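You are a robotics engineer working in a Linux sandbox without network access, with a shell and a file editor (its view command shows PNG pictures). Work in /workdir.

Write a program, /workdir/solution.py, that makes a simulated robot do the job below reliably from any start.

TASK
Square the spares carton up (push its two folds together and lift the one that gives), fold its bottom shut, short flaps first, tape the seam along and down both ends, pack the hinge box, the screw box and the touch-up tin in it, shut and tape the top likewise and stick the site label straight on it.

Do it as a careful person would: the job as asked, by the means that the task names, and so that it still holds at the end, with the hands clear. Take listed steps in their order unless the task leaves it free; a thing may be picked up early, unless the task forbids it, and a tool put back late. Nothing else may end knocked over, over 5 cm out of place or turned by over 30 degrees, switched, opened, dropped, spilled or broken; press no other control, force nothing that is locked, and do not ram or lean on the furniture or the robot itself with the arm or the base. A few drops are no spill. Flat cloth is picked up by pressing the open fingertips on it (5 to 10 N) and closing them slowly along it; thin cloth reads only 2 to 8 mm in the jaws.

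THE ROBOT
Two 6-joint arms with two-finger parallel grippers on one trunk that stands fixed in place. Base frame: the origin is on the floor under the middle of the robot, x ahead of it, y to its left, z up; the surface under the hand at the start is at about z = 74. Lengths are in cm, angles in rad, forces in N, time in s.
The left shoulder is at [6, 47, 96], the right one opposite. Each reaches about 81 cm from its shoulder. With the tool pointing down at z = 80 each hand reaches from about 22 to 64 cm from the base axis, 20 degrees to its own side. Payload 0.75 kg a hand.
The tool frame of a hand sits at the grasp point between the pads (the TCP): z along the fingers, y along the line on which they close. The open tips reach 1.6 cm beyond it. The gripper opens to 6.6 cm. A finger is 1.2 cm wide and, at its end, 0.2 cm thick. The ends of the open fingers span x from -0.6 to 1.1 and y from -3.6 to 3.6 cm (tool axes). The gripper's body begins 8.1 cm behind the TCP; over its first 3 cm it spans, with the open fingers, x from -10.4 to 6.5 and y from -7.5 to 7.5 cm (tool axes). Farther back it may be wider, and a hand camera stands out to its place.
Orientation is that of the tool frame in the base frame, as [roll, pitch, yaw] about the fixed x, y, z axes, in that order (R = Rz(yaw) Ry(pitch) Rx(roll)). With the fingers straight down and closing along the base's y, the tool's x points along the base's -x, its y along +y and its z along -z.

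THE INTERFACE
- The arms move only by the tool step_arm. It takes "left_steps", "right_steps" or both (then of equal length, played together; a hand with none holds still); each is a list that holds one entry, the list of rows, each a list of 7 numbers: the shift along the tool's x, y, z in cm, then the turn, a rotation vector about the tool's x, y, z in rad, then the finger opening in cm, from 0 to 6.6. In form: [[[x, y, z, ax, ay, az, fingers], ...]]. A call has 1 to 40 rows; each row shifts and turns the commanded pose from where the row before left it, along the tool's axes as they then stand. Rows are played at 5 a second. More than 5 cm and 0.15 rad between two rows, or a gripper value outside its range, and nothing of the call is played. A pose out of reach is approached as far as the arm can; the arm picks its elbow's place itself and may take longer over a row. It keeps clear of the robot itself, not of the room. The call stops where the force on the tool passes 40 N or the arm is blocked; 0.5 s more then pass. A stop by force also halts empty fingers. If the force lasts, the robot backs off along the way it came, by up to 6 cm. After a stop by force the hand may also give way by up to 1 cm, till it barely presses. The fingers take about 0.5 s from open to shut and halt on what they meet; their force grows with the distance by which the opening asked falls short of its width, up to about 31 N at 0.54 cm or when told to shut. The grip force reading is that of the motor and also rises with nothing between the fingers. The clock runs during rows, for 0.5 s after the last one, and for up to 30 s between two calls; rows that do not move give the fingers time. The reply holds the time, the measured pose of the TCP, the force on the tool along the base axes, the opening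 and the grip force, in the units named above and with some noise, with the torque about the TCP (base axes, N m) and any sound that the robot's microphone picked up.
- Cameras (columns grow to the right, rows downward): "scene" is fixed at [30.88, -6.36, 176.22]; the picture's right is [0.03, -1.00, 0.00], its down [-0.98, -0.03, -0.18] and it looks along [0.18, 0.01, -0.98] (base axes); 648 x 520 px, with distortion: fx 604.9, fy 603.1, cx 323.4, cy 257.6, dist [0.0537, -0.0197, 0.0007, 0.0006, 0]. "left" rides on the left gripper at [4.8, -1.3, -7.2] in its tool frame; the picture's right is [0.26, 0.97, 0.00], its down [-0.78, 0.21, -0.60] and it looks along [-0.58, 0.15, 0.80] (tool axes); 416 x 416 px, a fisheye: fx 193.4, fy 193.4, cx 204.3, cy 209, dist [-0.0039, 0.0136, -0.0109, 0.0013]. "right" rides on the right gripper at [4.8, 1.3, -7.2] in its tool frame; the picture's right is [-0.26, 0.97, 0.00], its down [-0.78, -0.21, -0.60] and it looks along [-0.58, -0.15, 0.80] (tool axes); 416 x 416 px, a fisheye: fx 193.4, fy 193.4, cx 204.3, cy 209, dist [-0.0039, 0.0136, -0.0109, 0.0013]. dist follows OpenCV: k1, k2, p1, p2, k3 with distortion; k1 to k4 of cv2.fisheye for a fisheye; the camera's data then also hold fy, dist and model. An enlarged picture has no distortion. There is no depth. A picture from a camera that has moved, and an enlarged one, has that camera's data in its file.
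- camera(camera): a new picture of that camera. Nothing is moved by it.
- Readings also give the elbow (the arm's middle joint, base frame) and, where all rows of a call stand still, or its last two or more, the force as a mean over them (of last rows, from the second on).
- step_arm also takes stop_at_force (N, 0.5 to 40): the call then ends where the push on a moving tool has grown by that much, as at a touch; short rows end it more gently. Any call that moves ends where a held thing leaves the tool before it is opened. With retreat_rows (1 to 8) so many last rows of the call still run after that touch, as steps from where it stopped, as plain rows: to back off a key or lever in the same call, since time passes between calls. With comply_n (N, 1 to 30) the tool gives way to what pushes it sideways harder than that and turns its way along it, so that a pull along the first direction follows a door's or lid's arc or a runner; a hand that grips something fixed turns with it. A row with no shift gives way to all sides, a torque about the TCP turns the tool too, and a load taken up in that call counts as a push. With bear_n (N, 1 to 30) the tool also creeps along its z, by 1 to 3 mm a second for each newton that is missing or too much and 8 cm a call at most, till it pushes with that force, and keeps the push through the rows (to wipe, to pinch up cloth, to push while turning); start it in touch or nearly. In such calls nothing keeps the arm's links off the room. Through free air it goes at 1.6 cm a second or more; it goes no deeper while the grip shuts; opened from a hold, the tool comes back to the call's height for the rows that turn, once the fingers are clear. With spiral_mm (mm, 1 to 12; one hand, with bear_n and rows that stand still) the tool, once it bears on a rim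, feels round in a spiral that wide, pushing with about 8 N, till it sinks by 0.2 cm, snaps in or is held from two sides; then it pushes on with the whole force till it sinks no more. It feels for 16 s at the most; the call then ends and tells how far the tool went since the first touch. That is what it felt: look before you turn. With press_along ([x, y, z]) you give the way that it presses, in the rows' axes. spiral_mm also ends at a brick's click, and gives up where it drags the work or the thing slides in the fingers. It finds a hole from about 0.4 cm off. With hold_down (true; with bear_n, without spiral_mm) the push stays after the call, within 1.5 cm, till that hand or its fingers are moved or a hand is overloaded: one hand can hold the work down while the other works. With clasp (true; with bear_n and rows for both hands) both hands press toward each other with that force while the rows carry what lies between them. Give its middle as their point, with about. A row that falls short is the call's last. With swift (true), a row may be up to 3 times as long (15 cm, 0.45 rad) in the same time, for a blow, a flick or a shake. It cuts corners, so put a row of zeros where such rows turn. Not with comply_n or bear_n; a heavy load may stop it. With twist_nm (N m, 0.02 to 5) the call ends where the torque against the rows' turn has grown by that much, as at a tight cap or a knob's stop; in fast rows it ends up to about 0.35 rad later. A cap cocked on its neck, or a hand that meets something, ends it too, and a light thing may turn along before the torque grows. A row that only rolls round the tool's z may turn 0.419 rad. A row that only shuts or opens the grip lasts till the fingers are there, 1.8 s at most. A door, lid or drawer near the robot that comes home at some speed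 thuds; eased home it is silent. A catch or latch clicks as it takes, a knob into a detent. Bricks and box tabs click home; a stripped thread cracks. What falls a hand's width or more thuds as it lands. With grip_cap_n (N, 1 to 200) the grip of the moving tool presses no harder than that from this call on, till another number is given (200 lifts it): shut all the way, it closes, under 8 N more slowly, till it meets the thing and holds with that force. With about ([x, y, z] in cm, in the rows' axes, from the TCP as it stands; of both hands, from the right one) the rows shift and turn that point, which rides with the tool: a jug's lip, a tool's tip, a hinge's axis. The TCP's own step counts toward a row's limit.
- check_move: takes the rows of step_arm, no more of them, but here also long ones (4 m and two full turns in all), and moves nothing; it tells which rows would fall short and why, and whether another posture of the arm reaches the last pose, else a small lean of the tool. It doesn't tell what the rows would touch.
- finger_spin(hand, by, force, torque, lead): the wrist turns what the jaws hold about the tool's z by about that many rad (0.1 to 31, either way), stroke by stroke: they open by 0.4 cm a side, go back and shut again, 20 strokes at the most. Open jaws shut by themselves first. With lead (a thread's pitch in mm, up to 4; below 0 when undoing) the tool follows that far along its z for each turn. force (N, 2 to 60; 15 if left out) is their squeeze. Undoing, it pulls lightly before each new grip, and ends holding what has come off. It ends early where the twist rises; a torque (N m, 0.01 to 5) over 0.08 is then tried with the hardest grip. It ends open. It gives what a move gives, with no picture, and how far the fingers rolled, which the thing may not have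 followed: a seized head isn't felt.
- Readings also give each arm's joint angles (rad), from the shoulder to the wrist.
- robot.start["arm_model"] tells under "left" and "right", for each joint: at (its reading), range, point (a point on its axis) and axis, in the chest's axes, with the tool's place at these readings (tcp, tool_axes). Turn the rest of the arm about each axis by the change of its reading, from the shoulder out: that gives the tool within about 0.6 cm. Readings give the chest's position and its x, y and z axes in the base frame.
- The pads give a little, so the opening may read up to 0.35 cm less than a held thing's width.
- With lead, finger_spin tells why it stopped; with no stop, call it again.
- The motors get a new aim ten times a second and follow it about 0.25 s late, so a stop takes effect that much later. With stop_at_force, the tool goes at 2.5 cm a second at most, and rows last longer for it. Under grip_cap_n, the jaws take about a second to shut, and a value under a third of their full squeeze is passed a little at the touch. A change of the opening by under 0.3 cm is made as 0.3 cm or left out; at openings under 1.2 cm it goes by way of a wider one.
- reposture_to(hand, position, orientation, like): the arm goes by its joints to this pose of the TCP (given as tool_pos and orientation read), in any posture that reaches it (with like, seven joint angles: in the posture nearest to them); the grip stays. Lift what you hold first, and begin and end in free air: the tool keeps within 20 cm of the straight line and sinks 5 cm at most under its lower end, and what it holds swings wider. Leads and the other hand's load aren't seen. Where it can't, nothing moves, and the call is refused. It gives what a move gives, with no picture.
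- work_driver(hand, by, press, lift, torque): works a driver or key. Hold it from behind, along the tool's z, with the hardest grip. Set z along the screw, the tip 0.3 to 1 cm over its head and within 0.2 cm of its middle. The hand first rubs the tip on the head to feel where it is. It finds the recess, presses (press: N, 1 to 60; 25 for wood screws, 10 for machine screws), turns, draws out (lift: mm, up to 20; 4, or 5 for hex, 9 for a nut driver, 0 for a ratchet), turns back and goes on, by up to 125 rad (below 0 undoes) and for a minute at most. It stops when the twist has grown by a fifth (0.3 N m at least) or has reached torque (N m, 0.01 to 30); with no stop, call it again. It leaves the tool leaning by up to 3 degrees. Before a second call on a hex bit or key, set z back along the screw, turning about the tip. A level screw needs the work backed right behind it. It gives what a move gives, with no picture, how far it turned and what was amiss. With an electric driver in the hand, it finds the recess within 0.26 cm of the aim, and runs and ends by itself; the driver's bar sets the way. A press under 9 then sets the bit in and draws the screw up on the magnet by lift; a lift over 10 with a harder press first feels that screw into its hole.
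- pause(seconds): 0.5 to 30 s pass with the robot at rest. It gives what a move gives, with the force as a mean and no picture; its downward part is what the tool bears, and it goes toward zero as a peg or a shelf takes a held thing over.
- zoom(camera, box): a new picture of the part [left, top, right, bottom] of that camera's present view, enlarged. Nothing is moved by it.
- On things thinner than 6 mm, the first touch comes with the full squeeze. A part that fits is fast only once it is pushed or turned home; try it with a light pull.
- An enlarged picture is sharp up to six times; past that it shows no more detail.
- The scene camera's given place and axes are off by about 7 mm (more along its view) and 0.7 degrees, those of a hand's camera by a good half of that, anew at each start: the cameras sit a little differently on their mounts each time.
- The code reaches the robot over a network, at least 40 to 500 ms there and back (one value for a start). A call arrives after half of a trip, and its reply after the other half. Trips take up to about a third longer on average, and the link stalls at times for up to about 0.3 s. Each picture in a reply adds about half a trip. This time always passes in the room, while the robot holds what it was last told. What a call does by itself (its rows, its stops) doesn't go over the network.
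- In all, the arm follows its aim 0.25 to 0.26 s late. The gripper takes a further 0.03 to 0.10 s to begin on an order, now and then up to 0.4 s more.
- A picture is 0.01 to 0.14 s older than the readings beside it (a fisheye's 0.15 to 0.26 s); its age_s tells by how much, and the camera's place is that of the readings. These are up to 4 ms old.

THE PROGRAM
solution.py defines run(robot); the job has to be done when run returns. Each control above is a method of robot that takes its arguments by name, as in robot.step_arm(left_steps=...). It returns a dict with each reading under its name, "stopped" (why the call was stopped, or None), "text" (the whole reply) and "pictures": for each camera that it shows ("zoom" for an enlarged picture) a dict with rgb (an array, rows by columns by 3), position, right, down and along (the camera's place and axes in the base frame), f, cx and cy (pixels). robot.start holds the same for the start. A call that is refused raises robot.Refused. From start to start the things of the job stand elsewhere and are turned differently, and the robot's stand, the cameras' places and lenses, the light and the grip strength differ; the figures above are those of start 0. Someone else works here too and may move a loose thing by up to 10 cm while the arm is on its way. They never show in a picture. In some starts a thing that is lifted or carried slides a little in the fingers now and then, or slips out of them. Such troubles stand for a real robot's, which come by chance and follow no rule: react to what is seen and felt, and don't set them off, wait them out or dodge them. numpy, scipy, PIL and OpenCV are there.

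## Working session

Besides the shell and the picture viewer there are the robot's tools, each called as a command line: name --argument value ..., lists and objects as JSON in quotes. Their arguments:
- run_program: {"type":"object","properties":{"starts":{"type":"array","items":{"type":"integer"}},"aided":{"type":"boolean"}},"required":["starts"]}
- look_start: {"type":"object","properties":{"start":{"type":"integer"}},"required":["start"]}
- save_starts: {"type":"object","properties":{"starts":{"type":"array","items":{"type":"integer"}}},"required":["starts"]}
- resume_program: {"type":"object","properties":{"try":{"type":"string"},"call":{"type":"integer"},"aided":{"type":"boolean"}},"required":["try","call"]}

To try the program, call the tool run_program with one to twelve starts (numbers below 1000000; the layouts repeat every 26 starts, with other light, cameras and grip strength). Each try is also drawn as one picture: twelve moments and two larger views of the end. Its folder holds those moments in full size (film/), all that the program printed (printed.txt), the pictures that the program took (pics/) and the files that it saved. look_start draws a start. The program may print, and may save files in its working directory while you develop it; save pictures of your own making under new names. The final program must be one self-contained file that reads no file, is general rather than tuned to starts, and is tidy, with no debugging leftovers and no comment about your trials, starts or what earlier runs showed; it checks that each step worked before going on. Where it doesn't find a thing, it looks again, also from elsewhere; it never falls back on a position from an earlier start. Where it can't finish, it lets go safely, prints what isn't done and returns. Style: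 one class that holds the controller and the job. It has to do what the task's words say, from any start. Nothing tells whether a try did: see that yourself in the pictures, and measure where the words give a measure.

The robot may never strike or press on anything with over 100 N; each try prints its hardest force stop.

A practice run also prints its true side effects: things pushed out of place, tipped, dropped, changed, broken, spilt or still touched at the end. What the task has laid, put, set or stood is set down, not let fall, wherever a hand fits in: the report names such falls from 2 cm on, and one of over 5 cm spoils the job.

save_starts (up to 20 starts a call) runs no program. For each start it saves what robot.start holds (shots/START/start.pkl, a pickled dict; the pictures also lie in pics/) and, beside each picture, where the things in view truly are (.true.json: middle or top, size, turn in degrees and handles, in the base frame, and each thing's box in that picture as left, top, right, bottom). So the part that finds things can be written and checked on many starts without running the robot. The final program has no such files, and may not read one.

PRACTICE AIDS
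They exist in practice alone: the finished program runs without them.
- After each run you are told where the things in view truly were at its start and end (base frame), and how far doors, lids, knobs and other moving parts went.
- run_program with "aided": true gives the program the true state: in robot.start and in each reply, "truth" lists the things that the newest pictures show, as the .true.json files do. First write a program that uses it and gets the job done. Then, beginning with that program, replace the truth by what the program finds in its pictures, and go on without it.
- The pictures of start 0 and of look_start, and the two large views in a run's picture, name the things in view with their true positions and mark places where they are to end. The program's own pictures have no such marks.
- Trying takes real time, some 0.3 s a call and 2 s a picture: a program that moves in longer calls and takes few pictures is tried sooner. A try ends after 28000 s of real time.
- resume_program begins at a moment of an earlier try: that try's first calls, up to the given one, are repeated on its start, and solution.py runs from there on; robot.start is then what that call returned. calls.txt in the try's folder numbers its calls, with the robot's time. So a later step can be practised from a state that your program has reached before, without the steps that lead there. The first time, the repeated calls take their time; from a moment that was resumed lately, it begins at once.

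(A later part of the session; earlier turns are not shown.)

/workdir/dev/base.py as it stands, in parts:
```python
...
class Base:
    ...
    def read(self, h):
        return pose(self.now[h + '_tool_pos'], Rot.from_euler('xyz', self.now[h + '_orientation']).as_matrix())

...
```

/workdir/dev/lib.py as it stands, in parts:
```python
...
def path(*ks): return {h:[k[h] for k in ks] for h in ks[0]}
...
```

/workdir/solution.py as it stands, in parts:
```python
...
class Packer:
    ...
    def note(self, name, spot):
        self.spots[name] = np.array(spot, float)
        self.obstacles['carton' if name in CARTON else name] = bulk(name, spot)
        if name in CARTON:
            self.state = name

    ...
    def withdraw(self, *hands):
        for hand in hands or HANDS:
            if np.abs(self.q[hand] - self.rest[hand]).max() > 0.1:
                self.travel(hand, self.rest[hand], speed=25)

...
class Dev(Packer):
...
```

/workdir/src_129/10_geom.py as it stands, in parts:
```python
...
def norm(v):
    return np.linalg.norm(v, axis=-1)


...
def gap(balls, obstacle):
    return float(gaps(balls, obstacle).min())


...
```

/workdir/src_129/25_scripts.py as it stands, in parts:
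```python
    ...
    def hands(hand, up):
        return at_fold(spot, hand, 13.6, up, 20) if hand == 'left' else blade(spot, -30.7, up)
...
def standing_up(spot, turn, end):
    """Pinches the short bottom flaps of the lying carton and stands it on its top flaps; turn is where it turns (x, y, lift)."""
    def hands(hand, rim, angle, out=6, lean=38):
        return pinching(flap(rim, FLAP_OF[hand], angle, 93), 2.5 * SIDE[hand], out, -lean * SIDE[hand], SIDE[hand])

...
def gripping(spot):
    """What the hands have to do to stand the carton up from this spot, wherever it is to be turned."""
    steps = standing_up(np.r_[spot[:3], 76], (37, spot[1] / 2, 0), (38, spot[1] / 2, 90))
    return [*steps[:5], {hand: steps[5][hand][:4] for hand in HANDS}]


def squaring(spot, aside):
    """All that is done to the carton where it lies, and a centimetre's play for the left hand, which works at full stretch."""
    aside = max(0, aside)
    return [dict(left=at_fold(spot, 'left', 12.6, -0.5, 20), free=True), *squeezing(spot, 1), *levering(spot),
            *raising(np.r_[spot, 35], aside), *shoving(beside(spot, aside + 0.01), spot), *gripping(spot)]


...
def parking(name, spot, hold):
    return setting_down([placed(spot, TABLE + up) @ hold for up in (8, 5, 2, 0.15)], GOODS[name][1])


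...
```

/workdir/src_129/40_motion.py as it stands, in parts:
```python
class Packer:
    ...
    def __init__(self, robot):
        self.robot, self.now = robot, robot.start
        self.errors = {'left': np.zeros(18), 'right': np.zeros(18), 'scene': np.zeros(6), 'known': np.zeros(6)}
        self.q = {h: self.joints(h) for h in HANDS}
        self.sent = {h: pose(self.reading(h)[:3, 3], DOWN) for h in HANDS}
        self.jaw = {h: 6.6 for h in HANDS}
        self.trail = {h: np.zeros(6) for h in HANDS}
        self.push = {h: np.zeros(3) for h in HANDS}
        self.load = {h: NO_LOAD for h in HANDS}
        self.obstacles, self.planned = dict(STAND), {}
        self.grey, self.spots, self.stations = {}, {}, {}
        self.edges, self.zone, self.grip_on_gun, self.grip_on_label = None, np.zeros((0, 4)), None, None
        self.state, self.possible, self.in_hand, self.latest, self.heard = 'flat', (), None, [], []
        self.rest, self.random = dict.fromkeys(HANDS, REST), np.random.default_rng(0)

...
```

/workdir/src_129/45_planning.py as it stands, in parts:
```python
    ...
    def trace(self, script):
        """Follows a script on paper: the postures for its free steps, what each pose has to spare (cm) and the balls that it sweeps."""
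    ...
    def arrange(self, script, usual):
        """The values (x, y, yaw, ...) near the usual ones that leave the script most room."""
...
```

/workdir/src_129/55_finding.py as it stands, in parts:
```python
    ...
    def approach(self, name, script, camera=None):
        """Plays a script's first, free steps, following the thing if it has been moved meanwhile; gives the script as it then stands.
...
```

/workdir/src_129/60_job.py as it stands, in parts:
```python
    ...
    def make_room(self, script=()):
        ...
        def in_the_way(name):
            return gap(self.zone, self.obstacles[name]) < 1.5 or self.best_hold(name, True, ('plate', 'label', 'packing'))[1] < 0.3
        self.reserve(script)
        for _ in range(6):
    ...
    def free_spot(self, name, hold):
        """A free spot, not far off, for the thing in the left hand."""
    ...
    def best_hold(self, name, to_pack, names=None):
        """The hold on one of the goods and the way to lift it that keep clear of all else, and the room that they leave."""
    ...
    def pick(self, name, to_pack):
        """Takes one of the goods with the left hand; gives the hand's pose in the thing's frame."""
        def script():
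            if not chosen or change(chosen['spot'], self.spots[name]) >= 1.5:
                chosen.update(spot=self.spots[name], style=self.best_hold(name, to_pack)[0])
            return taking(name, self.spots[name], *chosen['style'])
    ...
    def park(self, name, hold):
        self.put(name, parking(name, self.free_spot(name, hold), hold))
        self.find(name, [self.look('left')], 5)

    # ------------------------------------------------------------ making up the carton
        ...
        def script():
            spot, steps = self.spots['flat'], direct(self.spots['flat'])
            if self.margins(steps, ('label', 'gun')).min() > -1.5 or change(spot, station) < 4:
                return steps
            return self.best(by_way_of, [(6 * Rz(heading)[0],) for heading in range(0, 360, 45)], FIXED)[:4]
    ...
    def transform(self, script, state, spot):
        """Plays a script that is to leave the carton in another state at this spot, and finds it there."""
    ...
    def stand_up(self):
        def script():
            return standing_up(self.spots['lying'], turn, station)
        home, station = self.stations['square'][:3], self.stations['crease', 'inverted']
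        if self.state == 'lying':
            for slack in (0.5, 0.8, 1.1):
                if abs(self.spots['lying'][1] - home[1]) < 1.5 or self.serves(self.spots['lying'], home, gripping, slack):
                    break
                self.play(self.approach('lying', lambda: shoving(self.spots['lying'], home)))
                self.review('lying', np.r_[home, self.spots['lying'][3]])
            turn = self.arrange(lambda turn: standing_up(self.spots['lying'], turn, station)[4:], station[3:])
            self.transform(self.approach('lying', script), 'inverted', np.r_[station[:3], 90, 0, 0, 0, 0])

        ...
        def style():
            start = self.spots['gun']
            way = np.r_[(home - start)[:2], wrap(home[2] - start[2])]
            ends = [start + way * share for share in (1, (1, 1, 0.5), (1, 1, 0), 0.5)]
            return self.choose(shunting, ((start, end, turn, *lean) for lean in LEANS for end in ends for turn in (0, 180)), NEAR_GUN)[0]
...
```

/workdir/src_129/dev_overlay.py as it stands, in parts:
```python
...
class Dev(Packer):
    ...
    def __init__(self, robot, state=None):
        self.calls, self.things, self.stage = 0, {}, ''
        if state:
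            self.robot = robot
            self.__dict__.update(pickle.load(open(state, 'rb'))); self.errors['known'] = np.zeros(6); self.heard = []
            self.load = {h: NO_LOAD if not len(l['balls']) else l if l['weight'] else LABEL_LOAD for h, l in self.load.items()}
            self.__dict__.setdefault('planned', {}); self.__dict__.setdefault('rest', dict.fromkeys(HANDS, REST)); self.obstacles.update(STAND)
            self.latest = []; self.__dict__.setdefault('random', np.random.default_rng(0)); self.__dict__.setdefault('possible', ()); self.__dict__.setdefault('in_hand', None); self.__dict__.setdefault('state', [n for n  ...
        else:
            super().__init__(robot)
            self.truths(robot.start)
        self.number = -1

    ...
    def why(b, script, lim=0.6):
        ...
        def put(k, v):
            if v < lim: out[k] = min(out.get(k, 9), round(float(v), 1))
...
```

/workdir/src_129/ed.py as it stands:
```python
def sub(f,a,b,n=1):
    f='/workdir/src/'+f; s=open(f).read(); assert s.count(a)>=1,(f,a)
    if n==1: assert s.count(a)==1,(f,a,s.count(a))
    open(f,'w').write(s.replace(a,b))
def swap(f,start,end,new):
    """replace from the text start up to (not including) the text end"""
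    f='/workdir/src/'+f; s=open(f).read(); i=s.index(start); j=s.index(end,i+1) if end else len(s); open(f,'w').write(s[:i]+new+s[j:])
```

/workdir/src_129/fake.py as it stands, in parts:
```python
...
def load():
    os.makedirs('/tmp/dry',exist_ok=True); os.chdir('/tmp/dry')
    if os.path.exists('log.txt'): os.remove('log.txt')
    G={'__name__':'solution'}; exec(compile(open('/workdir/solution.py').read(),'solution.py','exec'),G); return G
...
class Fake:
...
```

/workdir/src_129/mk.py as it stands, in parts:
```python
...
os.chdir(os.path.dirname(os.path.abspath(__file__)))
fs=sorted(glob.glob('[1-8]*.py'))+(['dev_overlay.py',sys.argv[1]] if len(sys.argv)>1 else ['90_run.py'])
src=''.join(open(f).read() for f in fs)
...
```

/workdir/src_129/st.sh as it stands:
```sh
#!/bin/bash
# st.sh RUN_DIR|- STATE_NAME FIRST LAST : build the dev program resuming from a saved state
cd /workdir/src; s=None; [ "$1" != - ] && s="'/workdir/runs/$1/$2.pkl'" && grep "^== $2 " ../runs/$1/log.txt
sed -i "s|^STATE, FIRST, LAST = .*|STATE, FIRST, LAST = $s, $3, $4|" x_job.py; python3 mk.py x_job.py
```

```bash
cd /workdir; sed -n '/^def dragging/,/^def carrying/p' src/25_scripts.py
```

```text
def dragging(start, end, places, lean=15):
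    """Presses on these places of the flat carton and draws it along; it takes both hands to turn it. Leaning, the left one reaches farther."""
    def point(hand, spot):
        return app(placed(spot), places[hand])

    def pressing(hand, spot, up=0):
        return leaning(hand, point(hand, spot) + up * Z, lean if hand == 'left' else 10)
    way = np.linspace(start, end, 4)
    pull = {hand: 3 * np.tanh((point(hand, end) - point(hand, start)) / 6) for hand in places}
    return [*({hand: pressing(hand, start, 5), 'jaws': {hand: 0}, 'free': True} for hand in places),
            dict({hand: [pressing(hand, start)] * 2 for hand in places}, push=dict.fromkeys(places, [0 * Z, -12 * Z]), speed=6),
            dict({hand: [pressing(hand, spot) for spot in way[1:]] for hand in places}, push={hand: pull[hand] - 12 * Z for hand in places}, speed=6,
                 passes=np.vstack([flat_points(spot) for spot in way[1:]]), rests=np.array([point(hand, spot) - 4 * X for hand in places for spot in way])),
            dict({hand: [pressing(hand, end, up) for up in (0, 5)] for hand in places}, push=unloaded(*places))]


def blade(spot, across, up, lean=18):
    """The right hand with the end of one pad at this place by the lying carton's right fold; its other finger is over the carton."""
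    return placed(spot) @ tip_at([-1.5, across, up], axes(Y * sin(lean) - Z * cos(lean), -X), BLADE)


def arc(spot, angle, radius=16.8):
    """That pad at the right fold, as the wall under it stands at this angle. On a steep wall it lies outside, and the other finger on top."""
    steep = ramp(angle, 45, 78)
    _, across, up = Rx(-angle) @ [0, steep * np.interp(angle, (78, 135), (0.35, 1.05)) - radius, -0.4 * steep]
    return blade(spot, across - 12, up + 0.4, np.interp(angle, (10, 45, 78), (18, 20, 8.7)))


def swinging(spot, angles, forces=(5,), brace=(0, 0), **more):
    """Swings the right fold through these angles, bearing along its wall with these forces; the left hand pushes against that and down."""
    R = Rz(spot[2])
    pushes = [R @ Rx(-angle) @ (0, force, 2.5) for angle, force in zip(angles, itertools.cycle(forces))]
    return dict(right=[arc(spot, angle) for angle in angles], push={'right': pushes, 'left': -R @ (0, *brace)}, speed=6) | more


def squeezing(spot, height):
    """Feels for the table and pushes the flat carton's folds together, each at the height of its crease; that of the right one is given."""
    def hands(hand, up):
        return at_fold(spot, hand, 13.6, up, 20) if hand == 'left' else blade(spot, -30.7, up)
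    across = Rz(spot[2])[:, 1]
    return [dict(left=hands('left', 6), jaws={'left': 4}, free=True), dict(right=hands('right', 6), jaws={'right': 6.6}, free=True),
            dict(both(hands, 1), speed=8, settle=HANDS),
            dict(both(hands, 0), push=dict.fromkeys(HANDS, -12 * Z), speed=3, wait=1, feel=HANDS),
            dict(right=blade(spot, -29.8, height + 0.9), push=unloaded('right'), speed=4),
            dict(right=blade(spot, -29.6, height + 0.2), speed=3, settle=['right']),
            dict(right=[blade(spot, -29.5, height), blade(spot, -28.5, height)], speed=2, steady=True, passes=flat_points(spot)),
            dict(push={'left': -12 * Z - 9 * across, 'right': 16 * across}, wait=1)]


def levering(spot):
    """Lifts the right fold while it is still pushed."""
    return [swinging(spot, (9, 16, 25, 35), (15, 12, 8, 5), (7, 12), speed=3)]


def lowering(spot):
    """Lays the lifted fold down again."""
    return [swinging(spot, (24, 13, 4), brace=(3, 8)),
            dict(push=unloaded(*HANDS)),
            dict(left=[at_fold(spot, 'left', 14.5, up, 20) for up in (1, 7)], right=[blade(spot, -31, up) for up in (2, 7)])]


def propping(spot):
    """Takes hold of a carton that has sunk back halfway."""
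    return [dict(left=at_fold(spot, 'left', 14.5, 6, 20), jaws={'left': 4}, free=True), dict(right=arc(spot, spot[3], 21), jaws={'right': 6.6}, free=True),
            dict(left=at_fold(spot, 'left', 13.4, 0, 20), right=arc(spot, spot[3], 18), speed=5, settle=['right']),
            swinging(spot, [spot[3] - 1.5], (9,), (6, 8), speed=3)]


def beside(spot, aside):
    return np.r_[app(placed(spot), -aside * Y)[:2], spot[2:]]


def raising(start, aside):
    """Swings the right fold up and far beyond square, as the card springs back; to have room for that, the carton is pushed aside meanwhile."""
    spot = beside(start, aside)
    return [swinging(start, [max(45, start[3])], brace=(5, 0), left=at_fold(start, 'left', 13.4, 0.1, 20)),
            swinging(spot, [56], brace=(7, 0), left=at_fold(spot, 'left', 13.1, 0, 40)),
            swinging(spot, (66, 78, 90), (5, 6, 10), (3, 8)),
            swinging(spot, [90], [10]),
            dict(left=[at_fold(spot, 'left', 15, 1, 40), at_fold(spot, 'left', 30, 19, 30)]),
            swinging(spot, (100, 110, 120, 128, 136), (10, 8, 6, 5, 4), passes=hull(lying([*spot[:3], 135]), 8.6, -18.8, 135)),
            swinging(spot, (126, 115, 104, 92, 82), [3]),
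            dict(right=[arc(spot, 80, 17.5), arc(spot, 74, 24)], push=unloaded('right'), speed=8)]


def shoving(start, end):
    """Pushes the lying carton across with the spread fingers of one hand."""
    hand = 'right' if end[1] > start[1] else 'left'

    def against(spot, away=0):
        return at_fold(spot, hand, -14.3 - away, 7.5, 50, 0.6) if hand == 'right' else at_fold(spot, hand, 11.7 + away, 3, 40, 0.6)
    return [{hand: against(start, 3), 'jaws': {hand: 6}, 'free': True}, {hand: [against(start), against(end), against(end, 3)], 'speed': 7}]


def standing_up(spot, turn, end):
    """Pinches the short bottom flaps of the lying carton and stands it on its top flaps; turn is where it turns (x, y, lift)."""
    def hands(hand, rim, angle, out=6, lean=38):
        return pinching(flap(rim, FLAP_OF[hand], angle, 93), 2.5 * SIDE[hand], out, -lean * SIDE[hand], SIDE[hand])

    def first(hand, away):
        place = app(flap(lying(spot), FLAP_OF[hand], 0, spot[3]), [2.5 * SIDE[hand], 0, 6])
        return back(pose(place, hands(hand, square, 0)[:3, :3]), away) @ pose(R=Ry(2.5 * away))

    def turned(angle):
        x, y, yaw = np.array([turn[0], turn[1], end[2] - 90]) + max(0, 1 - angle / 45) * (middle - [turn[0], turn[1], end[2] - 90])
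        height = TABLE + 2 + 13.7 * sin(angle) + 8.9 * cos(angle) + turn[2] * sin(angle)
        return pose([x, y, height], Rz(yaw) @ Ry(angle)) @ pose(-5.1 * X, np.column_stack([Y, -Z, -X]))

    middle = np.r_[app(lying(spot), -5.1 * Z)[:2], spot[2]]
    square, down = lying([*middle, 90]), placed(end, RIM['inverted'] + 0.1)
    way = [turned(angle) for angle in range(10, 90, 10)] + [blend(turned(90), shifted(down, 1.2 * Z), t) for t in np.linspace(0, 1, 4)]
    swept = np.vstack([hull(rim, 8.6, -18.8, corner) for rim in way for corner in (77, 90)])
    return [dict(left=first('left', 6), jaws={'left': 3.5}, free=True), dict(right=first('right', 6), jaws={'right': 3.5}, free=True),
            dict(both(first, 0), speed=6),
            dict(jaws=opened(0), wait=3, grip_cap_n=200, holding=HANDS),
            dict(both(lambda hand, rim: hands(hand, rim, -10), turned(0)), speed=5),
            dict(both(lambda hand, rim: hands(hand, rim, -20), *way), speed=10, passes=swept, sway=np.linspace(0, 6, len(swept)).clip(max=2)),
            dict(both(lambda hand, angle: hands(hand, down, angle), -20, -5), speed=4, rests=footprint(end)),
            dict(jaws=opened(4), wait=3),
            dict(both(lambda hand, out: hands(hand, down, -5, out, 22), 11.5))]


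def gripping(spot):
    """What the hands have to do to stand the carton up from this spot, wherever it is to be turned."""
    steps = standing_up(np.r_[spot[:3], 76], (37, spot[1] / 2, 0), (38, spot[1] / 2, 90))
    return [*steps[:5], {hand: steps[5][hand][:4] for hand in HANDS}]


def squaring(spot, aside):
    """All that is done to the carton where it lies, and a centimetre's play for the left hand, which works at full stretch."""
    aside = max(0, aside)
    return [dict(left=at_fold(spot, 'left', 12.6, -0.5, 20), free=True), *squeezing(spot, 1), *levering(spot),
            *raising(np.r_[spot, 35], aside), *shoving(beside(spot, aside + 0.01), spot), *gripping(spot)]


def creasing(state, spot):
    """Bends both short flaps in so far that they stay nearly shut; it takes the pads' grip to keep the tube from shearing."""
    def hands(hand, angle):
        side, pitch = SIDE[hand], np.interp(angle, (70, 115), (0, 19))
        R = wall(rim, FLAP_OF[hand], spot[3])[:3, :3] @ Rx(np.interp(angle, (0, 90), (12, 20)))
        return tip_at(app(flap(rim, FLAP_OF[hand], angle, spot[3]), [-0.074 * side * pitch, -0.2, 6.8]),
                      R @ axes(-side * X * sin(pitch) - Z * cos(pitch), side * X), (0, 2 * side, 1.6))

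    def bending(angles):
        return {hand: [flap(rim, FLAP_OF[hand], angle)[:3, 1] * np.interp(angle, (first, 20, 135), (0, 3, 8)) for angle in angles] for hand in HANDS}
    rim, first = placed(spot, RIM[state]), min(5, *np.r_[spot, 0, 0][4:6]) - 13
    down, up = np.linspace(first, DEEPEST[state], 11), np.linspace(DEEPEST[state] - 15, 50, 5)
    return [dict(left=back(hands('left', first), 6), jaws={'left': 4}, free=True), dict(right=back(hands('right', first), 6), jaws={'right': 4}, free=True),
            dict(both(hands, *down), push=bending(down), speed=10),
            dict(both(hands, *up), push=bending([70, 20, first]), speed=10),
            dict(both(lambda hand, away: back(hands(hand, 50), away), 7))]


def carrying(state, start, end, splay=0, lean=35):
```

```bash
cd /workdir/src; grep -n "^DRIFT\|^NEAR \|^NEAR=\|^STAND\|^TAPING" -A1 *.py | grep -v "^x_" | cut -c1-220; cat > mc.py <<'E'
"""Monte Carlo dry runs with real joint errors and scatter: python3 mc.py SEEDS... (layout = seed mod 26)"""
import sys,os,pickle,time,glob,numpy as np
sys.path.insert(0,'/workdir/src'); import fake
LAY=pickle.load(open('/workdir/layouts2.pkl','rb'))
if not os.path.exists('/workdir/errors.pkl'):
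    E=[]
    for f in sorted(glob.glob('/workdir/runs/1[0-9][0-9]_start*/1.pkl')):
        e=pickle.load(open(f,'rb'))['errors']; E.append({h:e[h] for h in('left','right')})
    pickle.dump(E,open('/workdir/errors.pkl','wb'))
E=pickle.load(open('/workdir/errors.pkl','rb'))
src=compile(open(os.environ.get('SRC','/workdir/solution.py')).read(),'solution.py','exec'); K=float(os.environ.get('K',1))
for seed in map(int,sys.argv[1:]):
    i=seed%26; rng=np.random.default_rng(seed)
    os.makedirs(f'/tmp/mc/{seed}',exist_ok=True); os.chdir(f'/tmp/mc/{seed}')
    for f in glob.glob('*.*'): os.remove(f)
    G={'__name__':'solution'}; exec(src,G); Dev=G['Dev']; G['STIFFNESS']=G['STIFFNESS']*1e4; G['TRAIL_UP']=G['TRAIL_UP']*0; G['TRAIL_DOWN']=G['TRAIL_DOWN']*0
    last={}
    def true(s,n):
        v=s.spots[n].copy()
        if n in last and (last[n].shape!=v.shape or np.abs(last[n]-v).max()>1e-6) or n not in last:
            moved=n not in last or np.abs(last[n][:3]-v[:3]).max()>1e-6
            k=K*(0.3 if not moved else 1 if n not in last or n in('lying','flat') else 0.45)
            v[:3]+=rng.normal(size=3)*[.7,.7,2]*k
            if len(v)==8 and v[7]==30: v[:3]+=G['DRIFT'][n][:3]
        last[n]=v; return v
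    class Dry(Dev):
        def survey(s):
            sp,(f,l)=LAY[i]
            f=20.7 if i in (16,19) else 35.7 if i in (12,13,24) else 30.7 if i in (0,20,25) else 25.7
            if i==1: l=48
            s.edges=(f+rng.normal()*.3,l)
            for h in G['HANDS']: s.errors[h]=E[rng.integers(len(E))][h].copy(); s.q[h]=s.q[h]+s.errors[h][:6]
            d=rng.normal(size=3)*[.4,.3,.5]
            for n,v in sp.items(): s.note(n,np.array(v)+d); last[n]=s.spots[n].copy()
            s.withdraw()
        def check_grip(s):
            w=rng.normal(3,5*K); s.grip_on_gun=G['inv'](G['slipped']([rng.normal(.2,.3),rng.normal(0,.25),w]))@G['gun_grip'](); s.load['right']=G['gun_load'](s.grip_on_gun)
        def look(s,c): return {'camera':c}
        def seam(s,*a): return (0,0,0)
        def find(s,n,*a,**k): s.note(n,true(s,n)); return True
        def seek(s,n,*a,**k):
            if n!=s.state: return 0,s.spots[n]
            s.spots[n]=true(s,n); return 1,s.spots[n]
        def call(s,name,**k):
            r=Dev.call(s,name,**k); s.heard+=['rip','snap']; return r
        def width(s,h):
            if s.jaw[h]>0: return s.jaw[h]
            f=sys._getframe(1)
            if f.f_code.co_name=='check_width': return G['GOODS'][f.f_locals['name']][1]
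            return 2.2 if f.f_code.co_name=='take_gun' or s.load[h]['weight'] else 0.25
        def confirm(s,*a): pass
        def band(s,*a): return 1
        def shows(s,*a): return 0
        def label_error(s,*a): return np.zeros(3)
    G['Dev']=Dry; G['STATE'],G['FIRST'],G['LAST'],G['PEEK']=None,0,int(os.environ.get('LAST',99)),False; G['print']=lambda *a,**k: print(*a,**k) if k else None
    f=fake.Fake(G,pickle.load(open(f'/workdir/shots/{i}/start.pkl','rb'))); t=time.time()
    G['run'](f)
    bad=[l.strip()[:130] for l in open('log.txt') if l.startswith(('FAILED','TROUBLE','  tight'))]
    if any(b.startswith(('FAILED','TROUBLE')) for b in bad): print(seed,f'L{i}',' | '.join(dict.fromkeys(bad)),flush=True)
    else:
        for x in glob.glob('*.pkl')+['fric.txt']: os.remove(x)
E
cat > mc.sh <<'E'
#!/bin/bash
# mc.sh FROM TO : results in /tmp/mc.out
cd /workdir/src; export OMP_NUM_THREADS=1; cp ../solution.py /tmp/mc_solution.py; export SRC=/tmp/mc_solution.py
python3 mc.py $(seq $1 2 $2) >/tmp/mc1 2>&1 & python3 mc.py $(seq $(($1+1)) 2 $2) >/tmp/mc2 2>&1; wait
sort -n /tmp/mc1 /tmp/mc2 | sed -e 's/  */ /g' -e 's/tight //g' -e 's/:[0-9][0-9]* / /g' -e "s/[()']//g" -e 's/TROUBLE //g' > /tmp/mc.out
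E
chmod +x mc.sh; time python3 mc.py 2; python3 -c "
import pickle,numpy as np
E=pickle.load(open('/workdir/errors.pkl','rb')); print(len(E)); np.set_printoptions(precision=3,suppress=True,linewidth=200); print(np.std([e[h] for e in E for h in e],axis=0))"; timeout 540 ./mc.sh 0 51; cut -c1-260 /tmp/mc.out
```

```text
10_geom.py:234:STAND = {'table': block(pose([60, 0, 64]), [200, 200, 20]), 'plate': block(pose([0, 0, 80.75]), [39, 140, 6.5]),
10_geom.py-235-         'mast': block(pose([-14, 0, 110]), [12, 16, 120]),
--
25_scripts.py:24:NEAR = {'inverted': (8, 0), 'upright': (0, 12)}  # the further slope and the tilt that are planned for
25_scripts.py:25:TAPING = {'heel': (0, -4, -8, -12), 'near': list(itertools.product(range(0, 28, 3), (0, 12))),
25_scripts.py-26-          'far': sorted(itertools.product(range(115, 166, 5), (0, 4, 8)), key=lambda style: 2 * style[1] - style[0])}
--
25_scripts.py:28:DRIFT = {'inverted': np.array([0.3, -1, 3.5]), 'upright': np.zeros(3)}  # how the carton gives way while its long flaps are folded
25_scripts.py-29-SPLAY = 18  # how far the long top flaps are bent outward; one that leans in would lock the short ones
76
[0.016 0.005 0.005 0.04  0.03  0.036 0.179 0.16  0.116 0.004 0.004 0.    0.262 0.255 0.461 0.004 0.003 0.003]
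25 L25 the goods are still in the way [make_room, 1774] | FAILED repeatedly
real	0m15.383s
user	0m14.843s
sys	0m0.235s
```

```bash
cd /workdir/src; (K=1.3 ./mc.sh 52 259 >/dev/null 2>&1 &) ; grep -v "^  T " /tmp/mc/25/log.txt | grep "pick\|put\|TROU" | awk 'NR%5==0' | sed -e 's/  */ /g' -e 's/ e\[.*//' | head -16; cat > /tmp/t1.py <<'E'
import sys,os,pickle,time,numpy as np,itertools
sys.path.insert(0,'/workdir/src'); import fake
G=fake.load(); globals().update({k:v for k,v in G.items() if not k.startswith('__')})
np.set_printoptions(precision=1,suppress=True,linewidth=200)
b=Dev(None,'/workdir/runs/129_start234158/4.pkl'); print(b.stations['square'], b.stations['crease','inverted'],b.errors['right'][:6]*57)
st=b.stations['square']; print(b.why(squaring(st[:3],st[3]),2))
for spot in ([43.8,-11.1,-9.4],[44.5,-11.1,-9.4],[43.8,-11.1,-4],st[:3]): print(spot,b.why(gripping(np.array(spot)),2))
E
python3 /tmp/t1.py; grep -n "def hand_balls" -A 12 10_geom.py; grep -n "def pinching" -A 6 25_scripts.py;  grep -n "def at_fold" -A 6 25_scripts.py
```

```text
[7] pick:1808 L p[47.5 2.4 76.4]
[12] put:1831 L p[55.1 30.5 76.5]
[17] pick:1808 L p[37.6 16.7 77.1]
[22] put:1822 L p[36.6 28.6 76.2]
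[27] pick:1808 L p[38.9 8.7 81.3]
[32] put:1822 L p[44.5 24.7 77.9]
[37] pick:1807 L p[44.1 25.2 80.5]
[42] put:1822 L p[48.8 22.5 84.8]
[47] pick:1807 L p[48.9 22.9 85.8]
[52] pick:1813 L p[49.1 22.8 85.9]
[57] put:1831 L p[44.8 24.5 84.8]
[62] pick:1808 L p[44.3 24.6 76.8]
[67] put:1831 L p[48.8 22.5 76.9]
[78] pick:1808 L p[48.8 22.5 81.3]
[83] put:1822 L p[48.8 22.5 77. ]
[88] pick:1808 L p[49.1 22.5 81.3]
[44.5 -9.6 -8.7  7.4] [38.1 -2.  90.  33.1 -2.   1. ] [-1.4 -0.2  0.2  2.   1.4 -1.3]
l25sing=1.7
[43.8, -11.1, -9.4] l5sing=1.7 r2plate#18=-0.3
[44.5, -11.1, -9.4] l5sing=1.7
[43.8, -11.1, -4] r5sing=1.7
[44.5 -9.6 -8.7] l5sing=1.7
205:def hand_balls(hand, jaw):
206-    eye = -1.3 * SIDE[hand]
207-    rail = [(0, y, -9.5, 1.7) for y in (-5.8, -3, 0, 3, 5.8)]
208-    body = [(-7.4, 0, -11.9, 3.7), (-4, 0, -12.5, 2.2), (4.8, eye, -8.2, 1.8), (3.2, eye, -10.5, 2.0), (0, 0, -13, 3.7), (0, 0, -17, 3.7)]
209-    return np.vstack([finger_balls(jaw), rail, body])
210-
211-
212-def carried(T, balls):
213-    return np.column_stack([app(T, balls[:, :3]), balls[:, 3]])
214-
215-
216-def block(T, size):
217-    """An obstacle, which is a list of boxes: one of this size about the frame T."""
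47:def pinching(frame, along, out, lean, side=1):
48-    """The hand with a flap between its pads, leaning along the crease."""
49-    return frame @ pose([along, 0, out], axes(-Z * cos(lean) - X * sin(lean), side * X))
50-
51-
52-def nudging(rim, i, angle, along=0, lean=45, swing=0, out=6.3):
53-    """The hand with its fingertips on the outside of a flap; as that turns, they roll from one corner on to the other."""
59:def at_fold(spot, hand, across, up, lean, corner=-0.6):
60-    """The hand beside the lying carton, leaning away from it, with a corner of its fingertips at this place."""
61-    inward = -SIDE[hand] * Y
62-    return placed(spot) @ tip_at([-1.5, across, up], axes(inward * sin(lean) - Z * cos(lean), inward), (corner, 0, 1.6))
63-
64-
65-def leaning(hand, point, lean):
```

```bash
cd /workdir/src; cat > /tmp/t2.py <<'E'
import sys,os,pickle,time,numpy as np,itertools,cv2
sys.path.insert(0,'/workdir/src'); import fake
G=fake.load(); globals().update({k:v for k,v in G.items() if not k.startswith('__')})
np.set_printoptions(precision=1,suppress=True,linewidth=200)
b=Dev(None,'/tmp/mc/25/2.pkl'); print(b.edges,b.stations['crease','upright'],b.stations['square'],b.spots['label'])
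for x in range(64,28,-2):
    row=''
    for y in np.arange(40,0,-1):
        p=np.array([[x,y,76,0.]]); z=(norm(b.zone[:,:3]-[x,y,77])-b.zone[:,3]).min()
        row+='#' if gap(p,b.obstacles['label'])<=0 else '|' if y>b.edges[1] or x<b.edges[0] else 'z' if z<1.5 else 'p' if gap(p,b.planned['packing'])<8 else '.'
    print(x,row)
E
python3 /tmp/t2.py; grep "put" /tmp/mc/25/log.txt | awk 'NR%5==3' | sed -e 's/  */ /g' -e 's/ e\[.*//' | head -6;  grep "put" ../runs/129_start540097/log.txt | awk 'NR%5==3' | sed -e 's/  */ /g' -e 's/ e\[.*//' | head -4
```

```text
(30.80621190524519, np.float64(41.0)) [39.8 -1.7 89.8] [ 45.1 -14.    0.5   1. ] [57.2 14.9  5. ]
64 ...................############.........
62 ...................############.........
60 ...................############.........
58 ...................#############.......z
56 ....................############ppppppzz
54 ....................##########ppppppppzz
52 .....................p########pppppppzzz
50 .....................ppppppppzzzzzzzzzzz
48 .....................pppppzzzzzzzzzzzzzz
46 .....................ppppzzzzzzzzzzzzzzz
44 .....................pzzzzzzzzzzzzzzzzzz
42 .....................pppzzzzzzzzzzzzzzzz
40 .....................pppppzzzzzzzzzzzzzz
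38 .....................ppzzzzzzzzzzzzzzzzz
36 .....................ppppppzzzzzzzzzzzzz
34 .....................ppppppzzzzzzzzzzzzz
32 .....................pppppzzzzzzzzzzzzzz
30 ||||||||||||||||||||||||||||||||||||||||
[11] put:1822 L p[55.1 30.5 76.5]
[22] put:1822 L p[36.6 28.6 76.2]
[33] put:1822 L p[44.5 24.7 76.1]
[44] put:1822 L p[48.8 22.5 76.9]
[55] put:1822 L p[44.5 24.7 76.1]
[66] put:1822 L p[48.8 22.5 76.9]
[62] put:1822 L p[53.1 30.1 75.9]
[75] put:1822 L p[36.7 28.1 76.8]
[88] put:1822 L p[42.9 35.9 77.1]
[341] put:1831 L p[42.4 -8.5 77.9]
```

```bash
cd /workdir/src; cat >> /tmp/t2.py <<'E'
print(b.errors['left'][:6]*57)
b.note('hinge box',[55.1,30.5,90]); b.note('screw box',[36.6,28.6,90])
for s in ([44.5,24.7,0],[48.8,22.5,0],[42.9,35.9,0]):
    b.note('tin',s); print(gap(b.zone,b.obstacles['tin']), b.best_hold('tin',True,('plate','label','packing'))[1])
E
python3 /tmp/t2.py | tail -4; grep "put" /tmp/mc/25/log.txt | head -1 | cut -c1-10; python3 - <<'E'
import pickle
print(pickle.load(open('/workdir/layouts2.pkl','rb'))[25])
E
```

```text
[ 1.   0.4 -0.3 -1.  -2.9  2.7]
1.0976201695751784 3.984079140333135
1.1676800248853207 1.6734555145317294
8.083097166179202 1.352615560718494
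[9] put:18
({'hinge box': array([ 47.4,   5.3, -82. ]), 'screw box': array([ 37.8,  17.1, 178. ]), 'tin': array([39.1,  9.4,  6. ]), 'label': array([57.4, 15.6,  5. ]), 'flat': array([ 51.77534853, -18.02962192,   6.        ]), 'gun': array([ 49.        , -60.63146595,  -9.        ]), 'leaflet': array([ 74.89901991, -17.93029403, -12.        ])}, (np.float64(29.5), np.float64(41.0)))
```

```bash
cd /workdir/src; cat > /tmp/e3.py <<'E'
from ed import *
sub('25_scripts.py', "def standing_up(spot, turn, end):", "def standing_up(spot, turn, end, lean=PINCH):")
sub('25_scripts.py', "    def hands(hand, rim, angle, out=6, lean=38):", "    def hands(hand, rim, angle, out=6, lean=lean):")
sub('25_scripts.py', "SPLAY = 18 ", "PINCH = 38  # how steeply the hands come at the flaps of the lying carton\nSPLAY = 18 ")
sub('60_job.py', """        def script():
            return standing_up(self.spots['lying'], turn, station)
""", """        def script(style):
            return standing_up(self.spots['lying'], style[:3], station, style[3])
""")
sub('60_job.py', """            turn = self.arrange(lambda turn: standing_up(self.spots['lying'], turn, station)[4:], station[3:])
            self.transform(self.approach('lying', script), 'inverted',""", """            style = self.arrange(script, (*station[3:], PINCH))
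            self.transform(self.approach('lying', lambda: script(style)), 'inverted',""")
sub('60_job.py', """            return gap(self.zone, self.obstacles[name]) < 1.5 or self.best_hold(name, True, ('plate', 'label', 'packing'))[1] < 0.3
""", """            room = min(gap(self.zone, self.obstacles[name]) - 1.5, self.best_hold(name, True, ('plate', 'label', 'packing'))[1] - 0.3)
            return room < -self.parked.count(name) ** 2
""")
sub('60_job.py', """        self.put(name, parking(name, self.free_spot(name, hold), hold))
""", """        self.put(name, parking(name, self.free_spot(name, hold), hold))
        self.parked.append(name)
""")
sub('40_motion.py', "self.state, self.possible, self.in_hand, self.latest, self.heard = 'flat', (), None, [], []", "self.state, self.possible, self.in_hand = 'flat', (), None\n        self.latest, self.heard, self.parked = [], [], []")
sub('dev_overlay.py', "self.latest = []; ", "self.latest = []; self.__dict__.setdefault('parked', []); ")
E
PYTHONPATH=. python3 /tmp/e3.py; ./st.sh - - 0 99; cat > /tmp/t1.py <<'E'
import sys,os,pickle,time,numpy as np,itertools
sys.path.insert(0,'/workdir/src'); import fake
G=fake.load(); globals().update({k:v for k,v in G.items() if not k.startswith('__')})
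np.set_printoptions(precision=1,suppress=True,linewidth=200)
b=Dev(None,'/workdir/runs/129_start234158/4.pkl'); st=b.stations['crease','inverted']
for spot in ([43.8,-11.1,-9.4,75.7],[42.5,-11.1,-12,75.7],[41,-11.1,-12,75.7],[44.5,-9.6,-8.7,75.7],[47,-9.6,-8.7,75.7]):
    f=lambda v: standing_up(np.array(spot),v[:3],st,v[3]); v=b.arrange(f,(*st[3:],PINCH)); print(spot,v,min(b.trace(f(v))[1]),b.why(f(v)))
E
python3 /tmp/t1.py; python3 ../dm.py 3 0.9 129_756058:114,115,116; cat /tmp/mc1 /tmp/mc2 | cut -c1-250
```

```text
[43.8, -11.1, -9.4, 75.7] [33.1 -2.   1.  44.9] 1.3797981575672913 
[42.5, -11.1, -12, 75.7] [33.5 -2.   2.5 47.1] 0.1917330223085031 l6j5=0.6 r2plate#17=-0.7 r4plate#17=-0.5
[41, -11.1, -12, 75.7] [33.4 -2.   3.6 47.9] -1.2687073222545115 l6j5=0.3 r2plate#17=-2.2 r4plate#17=-0.5
[44.5, -9.6, -8.7, 75.7] [33.1 -2.   1.  44.7] 1.4882900855587078 
[47, -9.6, -8.7, 75.7] [33.1 -2.   1.  38. ] 2.9683094830315677 
57 L5 tight fold_longs:1971 l7reach=0.2 | TROUBLE the work is out of reach [('shut', 2110), ('fold_longs', 1971)] | tight fold_longs:1971 l7reach=0.4 | FAILED repeatedly
```

View /tmp/a.png

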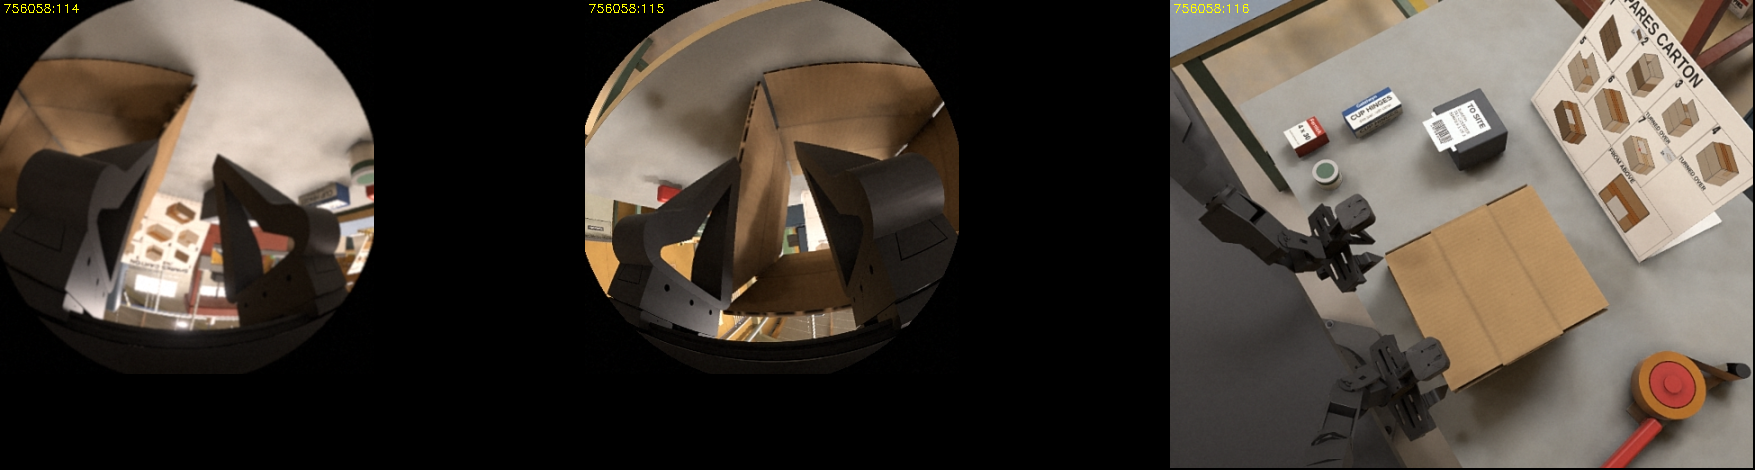

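```bash
cd /workdir/src; cat mc.sh; echo; ps aux | grep mc.py | head; echo; cat /tmp/mc.out 2>/dev/null | tail -40; echo ----; cat /tmp/mc1 /tmp/mc2 | tail -60
```

```text
#!/bin/bash
# mc.sh FROM TO : results in /tmp/mc.out
cd /workdir/src; export OMP_NUM_THREADS=1; cp ../solution.py /tmp/mc_solution.py; export SRC=/tmp/mc_solution.py
python3 mc.py $(seq $1 2 $2) >/tmp/mc1 2>&1 & python3 mc.py $(seq $(($1+1)) 2 $2) >/tmp/mc2 2>&1; wait
sort -n /tmp/mc1 /tmp/mc2 | sed -e 's/  */ /g' -e 's/tight //g' -e 's/:[0-9][0-9]* / /g' -e "s/[()']//g" -e 's/TROUBLE //g' > /tmp/mc.out

agent    14161  0.0  0.0   4320  2684 ?        S    07:07   0:00 grep mc.py

25 L25 the goods are still in the way [make_room, 1774] | FAILED repeatedly
----
57 L5 tight fold_longs:1971 l7reach=0.2 | TROUBLE the work is out of reach [('shut', 2110), ('fold_longs', 1971)] | tight fold_longs:1971 l7reach=0.4 | FAILED repeatedly
```

```bash
cd /workdir/src; wc -l *.py; cat mc.py; cat st.sh; cat mk.py
```

```text
   241 10_geom.py
   117 20_shapes.py
   553 25_scripts.py
   180 30_vision.py
   242 40_motion.py
    95 45_planning.py
   136 50_seeing.py
   158 55_finding.py
   564 60_job.py
     4 90_run.py
   234 dev_overlay.py
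    40 dry.py
     7 ed.py
    20 ev.py
    44 fake.py
    17 gv.py
    61 mc.py
     6 mk.py
    34 pl.py
    42 vz.py
    52 x_collect.py
    20 x_crease.py
    35 x_cut.py
    17 x_flip.py
    23 x_job.py
    16 x_label.py
    49 x_lever.py
    41 x_near.py
    32 x_tape.py
  3080 total
"""Monte Carlo dry runs with real joint errors and scatter: python3 mc.py SEEDS... (layout = seed mod 26)"""
import sys,os,pickle,time,glob,numpy as np
sys.path.insert(0,'/workdir/src'); import fake
LAY=pickle.load(open('/workdir/layouts2.pkl','rb'))
if not os.path.exists('/workdir/errors.pkl'):
    E=[]
    for f in sorted(glob.glob('/workdir/runs/1[0-9][0-9]_start*/1.pkl')):
        e=pickle.load(open(f,'rb'))['errors']; E.append({h:e[h] for h in('left','right')})
    pickle.dump(E,open('/workdir/errors.pkl','wb'))
E=pickle.load(open('/workdir/errors.pkl','rb'))
src=compile(open(os.environ.get('SRC','/workdir/solution.py')).read(),'solution.py','exec'); K=float(os.environ.get('K',1))
for seed in map(int,sys.argv[1:]):
    i=seed%26; rng=np.random.default_rng(seed)
    os.makedirs(f'/tmp/mc/{seed}',exist_ok=True); os.chdir(f'/tmp/mc/{seed}')
    for f in glob.glob('*.*'): os.remove(f)
    G={'__name__':'solution'}; exec(src,G); Dev=G['Dev']; G['STIFFNESS']=G['STIFFNESS']*1e4; G['TRAIL_UP']=G['TRAIL_UP']*0; G['TRAIL_DOWN']=G['TRAIL_DOWN']*0
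    last={}
    def true(s,n):
        v=s.spots[n].copy()
        if n in last and (last[n].shape!=v.shape or np.abs(last[n]-v).max()>1e-6) or n not in last:
            moved=n not in last or np.abs(last[n][:3]-v[:3]).max()>1e-6
            k=K*(0.3 if not moved else 1 if n not in last or n in('lying','flat') else 0.45)
            v[:3]+=rng.normal(size=3)*[.7,.7,2]*k
            if len(v)==8 and v[7]==30: v[:3]+=G['DRIFT'][n][:3]
        last[n]=v; return v
    class Dry(Dev):
        def survey(s):
            sp,(f,l)=LAY[i]
            f=20.7 if i in (16,19) else 35.7 if i in (12,13,24) else 30.7 if i in (0,20,25) else 25.7
            if i==1: l=48
            s.edges=(f+rng.normal()*.3,l)
            for h in G['HANDS']: s.errors[h]=E[rng.integers(len(E))][h].copy(); s.q[h]=s.q[h]+s.errors[h][:6]
            d=rng.normal(size=3)*[.4,.3,.5]
            for n,v in sp.items(): s.note(n,np.array(v)+d); last[n]=s.spots[n].copy()
            s.withdraw()
        def check_grip(s):
            w=rng.normal(3,5*K); s.grip_on_gun=G['inv'](G['slipped']([rng.normal(.2,.3),rng.normal(0,.25),w]))@G['gun_grip'](); s.load['right']=G['gun_load'](s.grip_on_gun)
        def look(s,c): return {'camera':c}
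        def seam(s,*a): return (0,0,0)
        def find(s,n,*a,**k): s.note(n,true(s,n)); return True
        def seek(s,n,*a,**k):
            if n!=s.state: return 0,s.spots[n]
            s.spots[n]=true(s,n); return 1,s.spots[n]
        def call(s,name,**k):
            r=Dev.call(s,name,**k); s.heard+=['rip','snap']; return r
        def width(s,h):
            if s.jaw[h]>0: return s.jaw[h]
            f=sys._getframe(1)
            if f.f_code.co_name=='check_width': return G['GOODS'][f.f_locals['name']][1]
            return 2.2 if f.f_code.co_name=='take_gun' or s.load[h]['weight'] else 0.25
        def confirm(s,*a): pass
        def band(s,*a): return 1
        def shows(s,*a): return 0
        def label_error(s,*a): return np.zeros(3)
    G['Dev']=Dry; G['STATE'],G['FIRST'],G['LAST'],G['PEEK']=None,0,int(os.environ.get('LAST',99)),False; G['print']=lambda *a,**k: print(*a,**k) if k else None
    f=fake.Fake(G,pickle.load(open(f'/workdir/shots/{i}/start.pkl','rb'))); t=time.time()
    G['run'](f)
    bad=[l.strip()[:130] for l in open('log.txt') if l.startswith(('FAILED','TROUBLE','  tight'))]
    if any(b.startswith(('FAILED','TROUBLE')) for b in bad): print(seed,f'L{i}',' | '.join(dict.fromkeys(bad)),flush=True)
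    else:
        for x in glob.glob('*.pkl')+['fric.txt']: os.remove(x)
#!/bin/bash
# st.sh RUN_DIR|- STATE_NAME FIRST LAST : build the dev program resuming from a saved state
cd /workdir/src; s=None; [ "$1" != - ] && s="'/workdir/runs/$1/$2.pkl'" && grep "^== $2 " ../runs/$1/log.txt
sed -i "s|^STATE, FIRST, LAST = .*|STATE, FIRST, LAST = $s, $3, $4|" x_job.py; python3 mk.py x_job.py
"""mk.py [x_file]: no argument builds the final program; with one, the development build."""
import sys,glob,os
os.chdir(os.path.dirname(os.path.abspath(__file__)))
fs=sorted(glob.glob('[1-8]*.py'))+(['dev_overlay.py',sys.argv[1]] if len(sys.argv)>1 else ['90_run.py'])
src=''.join(open(f).read() for f in fs)
compile(src,'solution.py','exec'); open('/workdir/solution.py','w').write(src)
```

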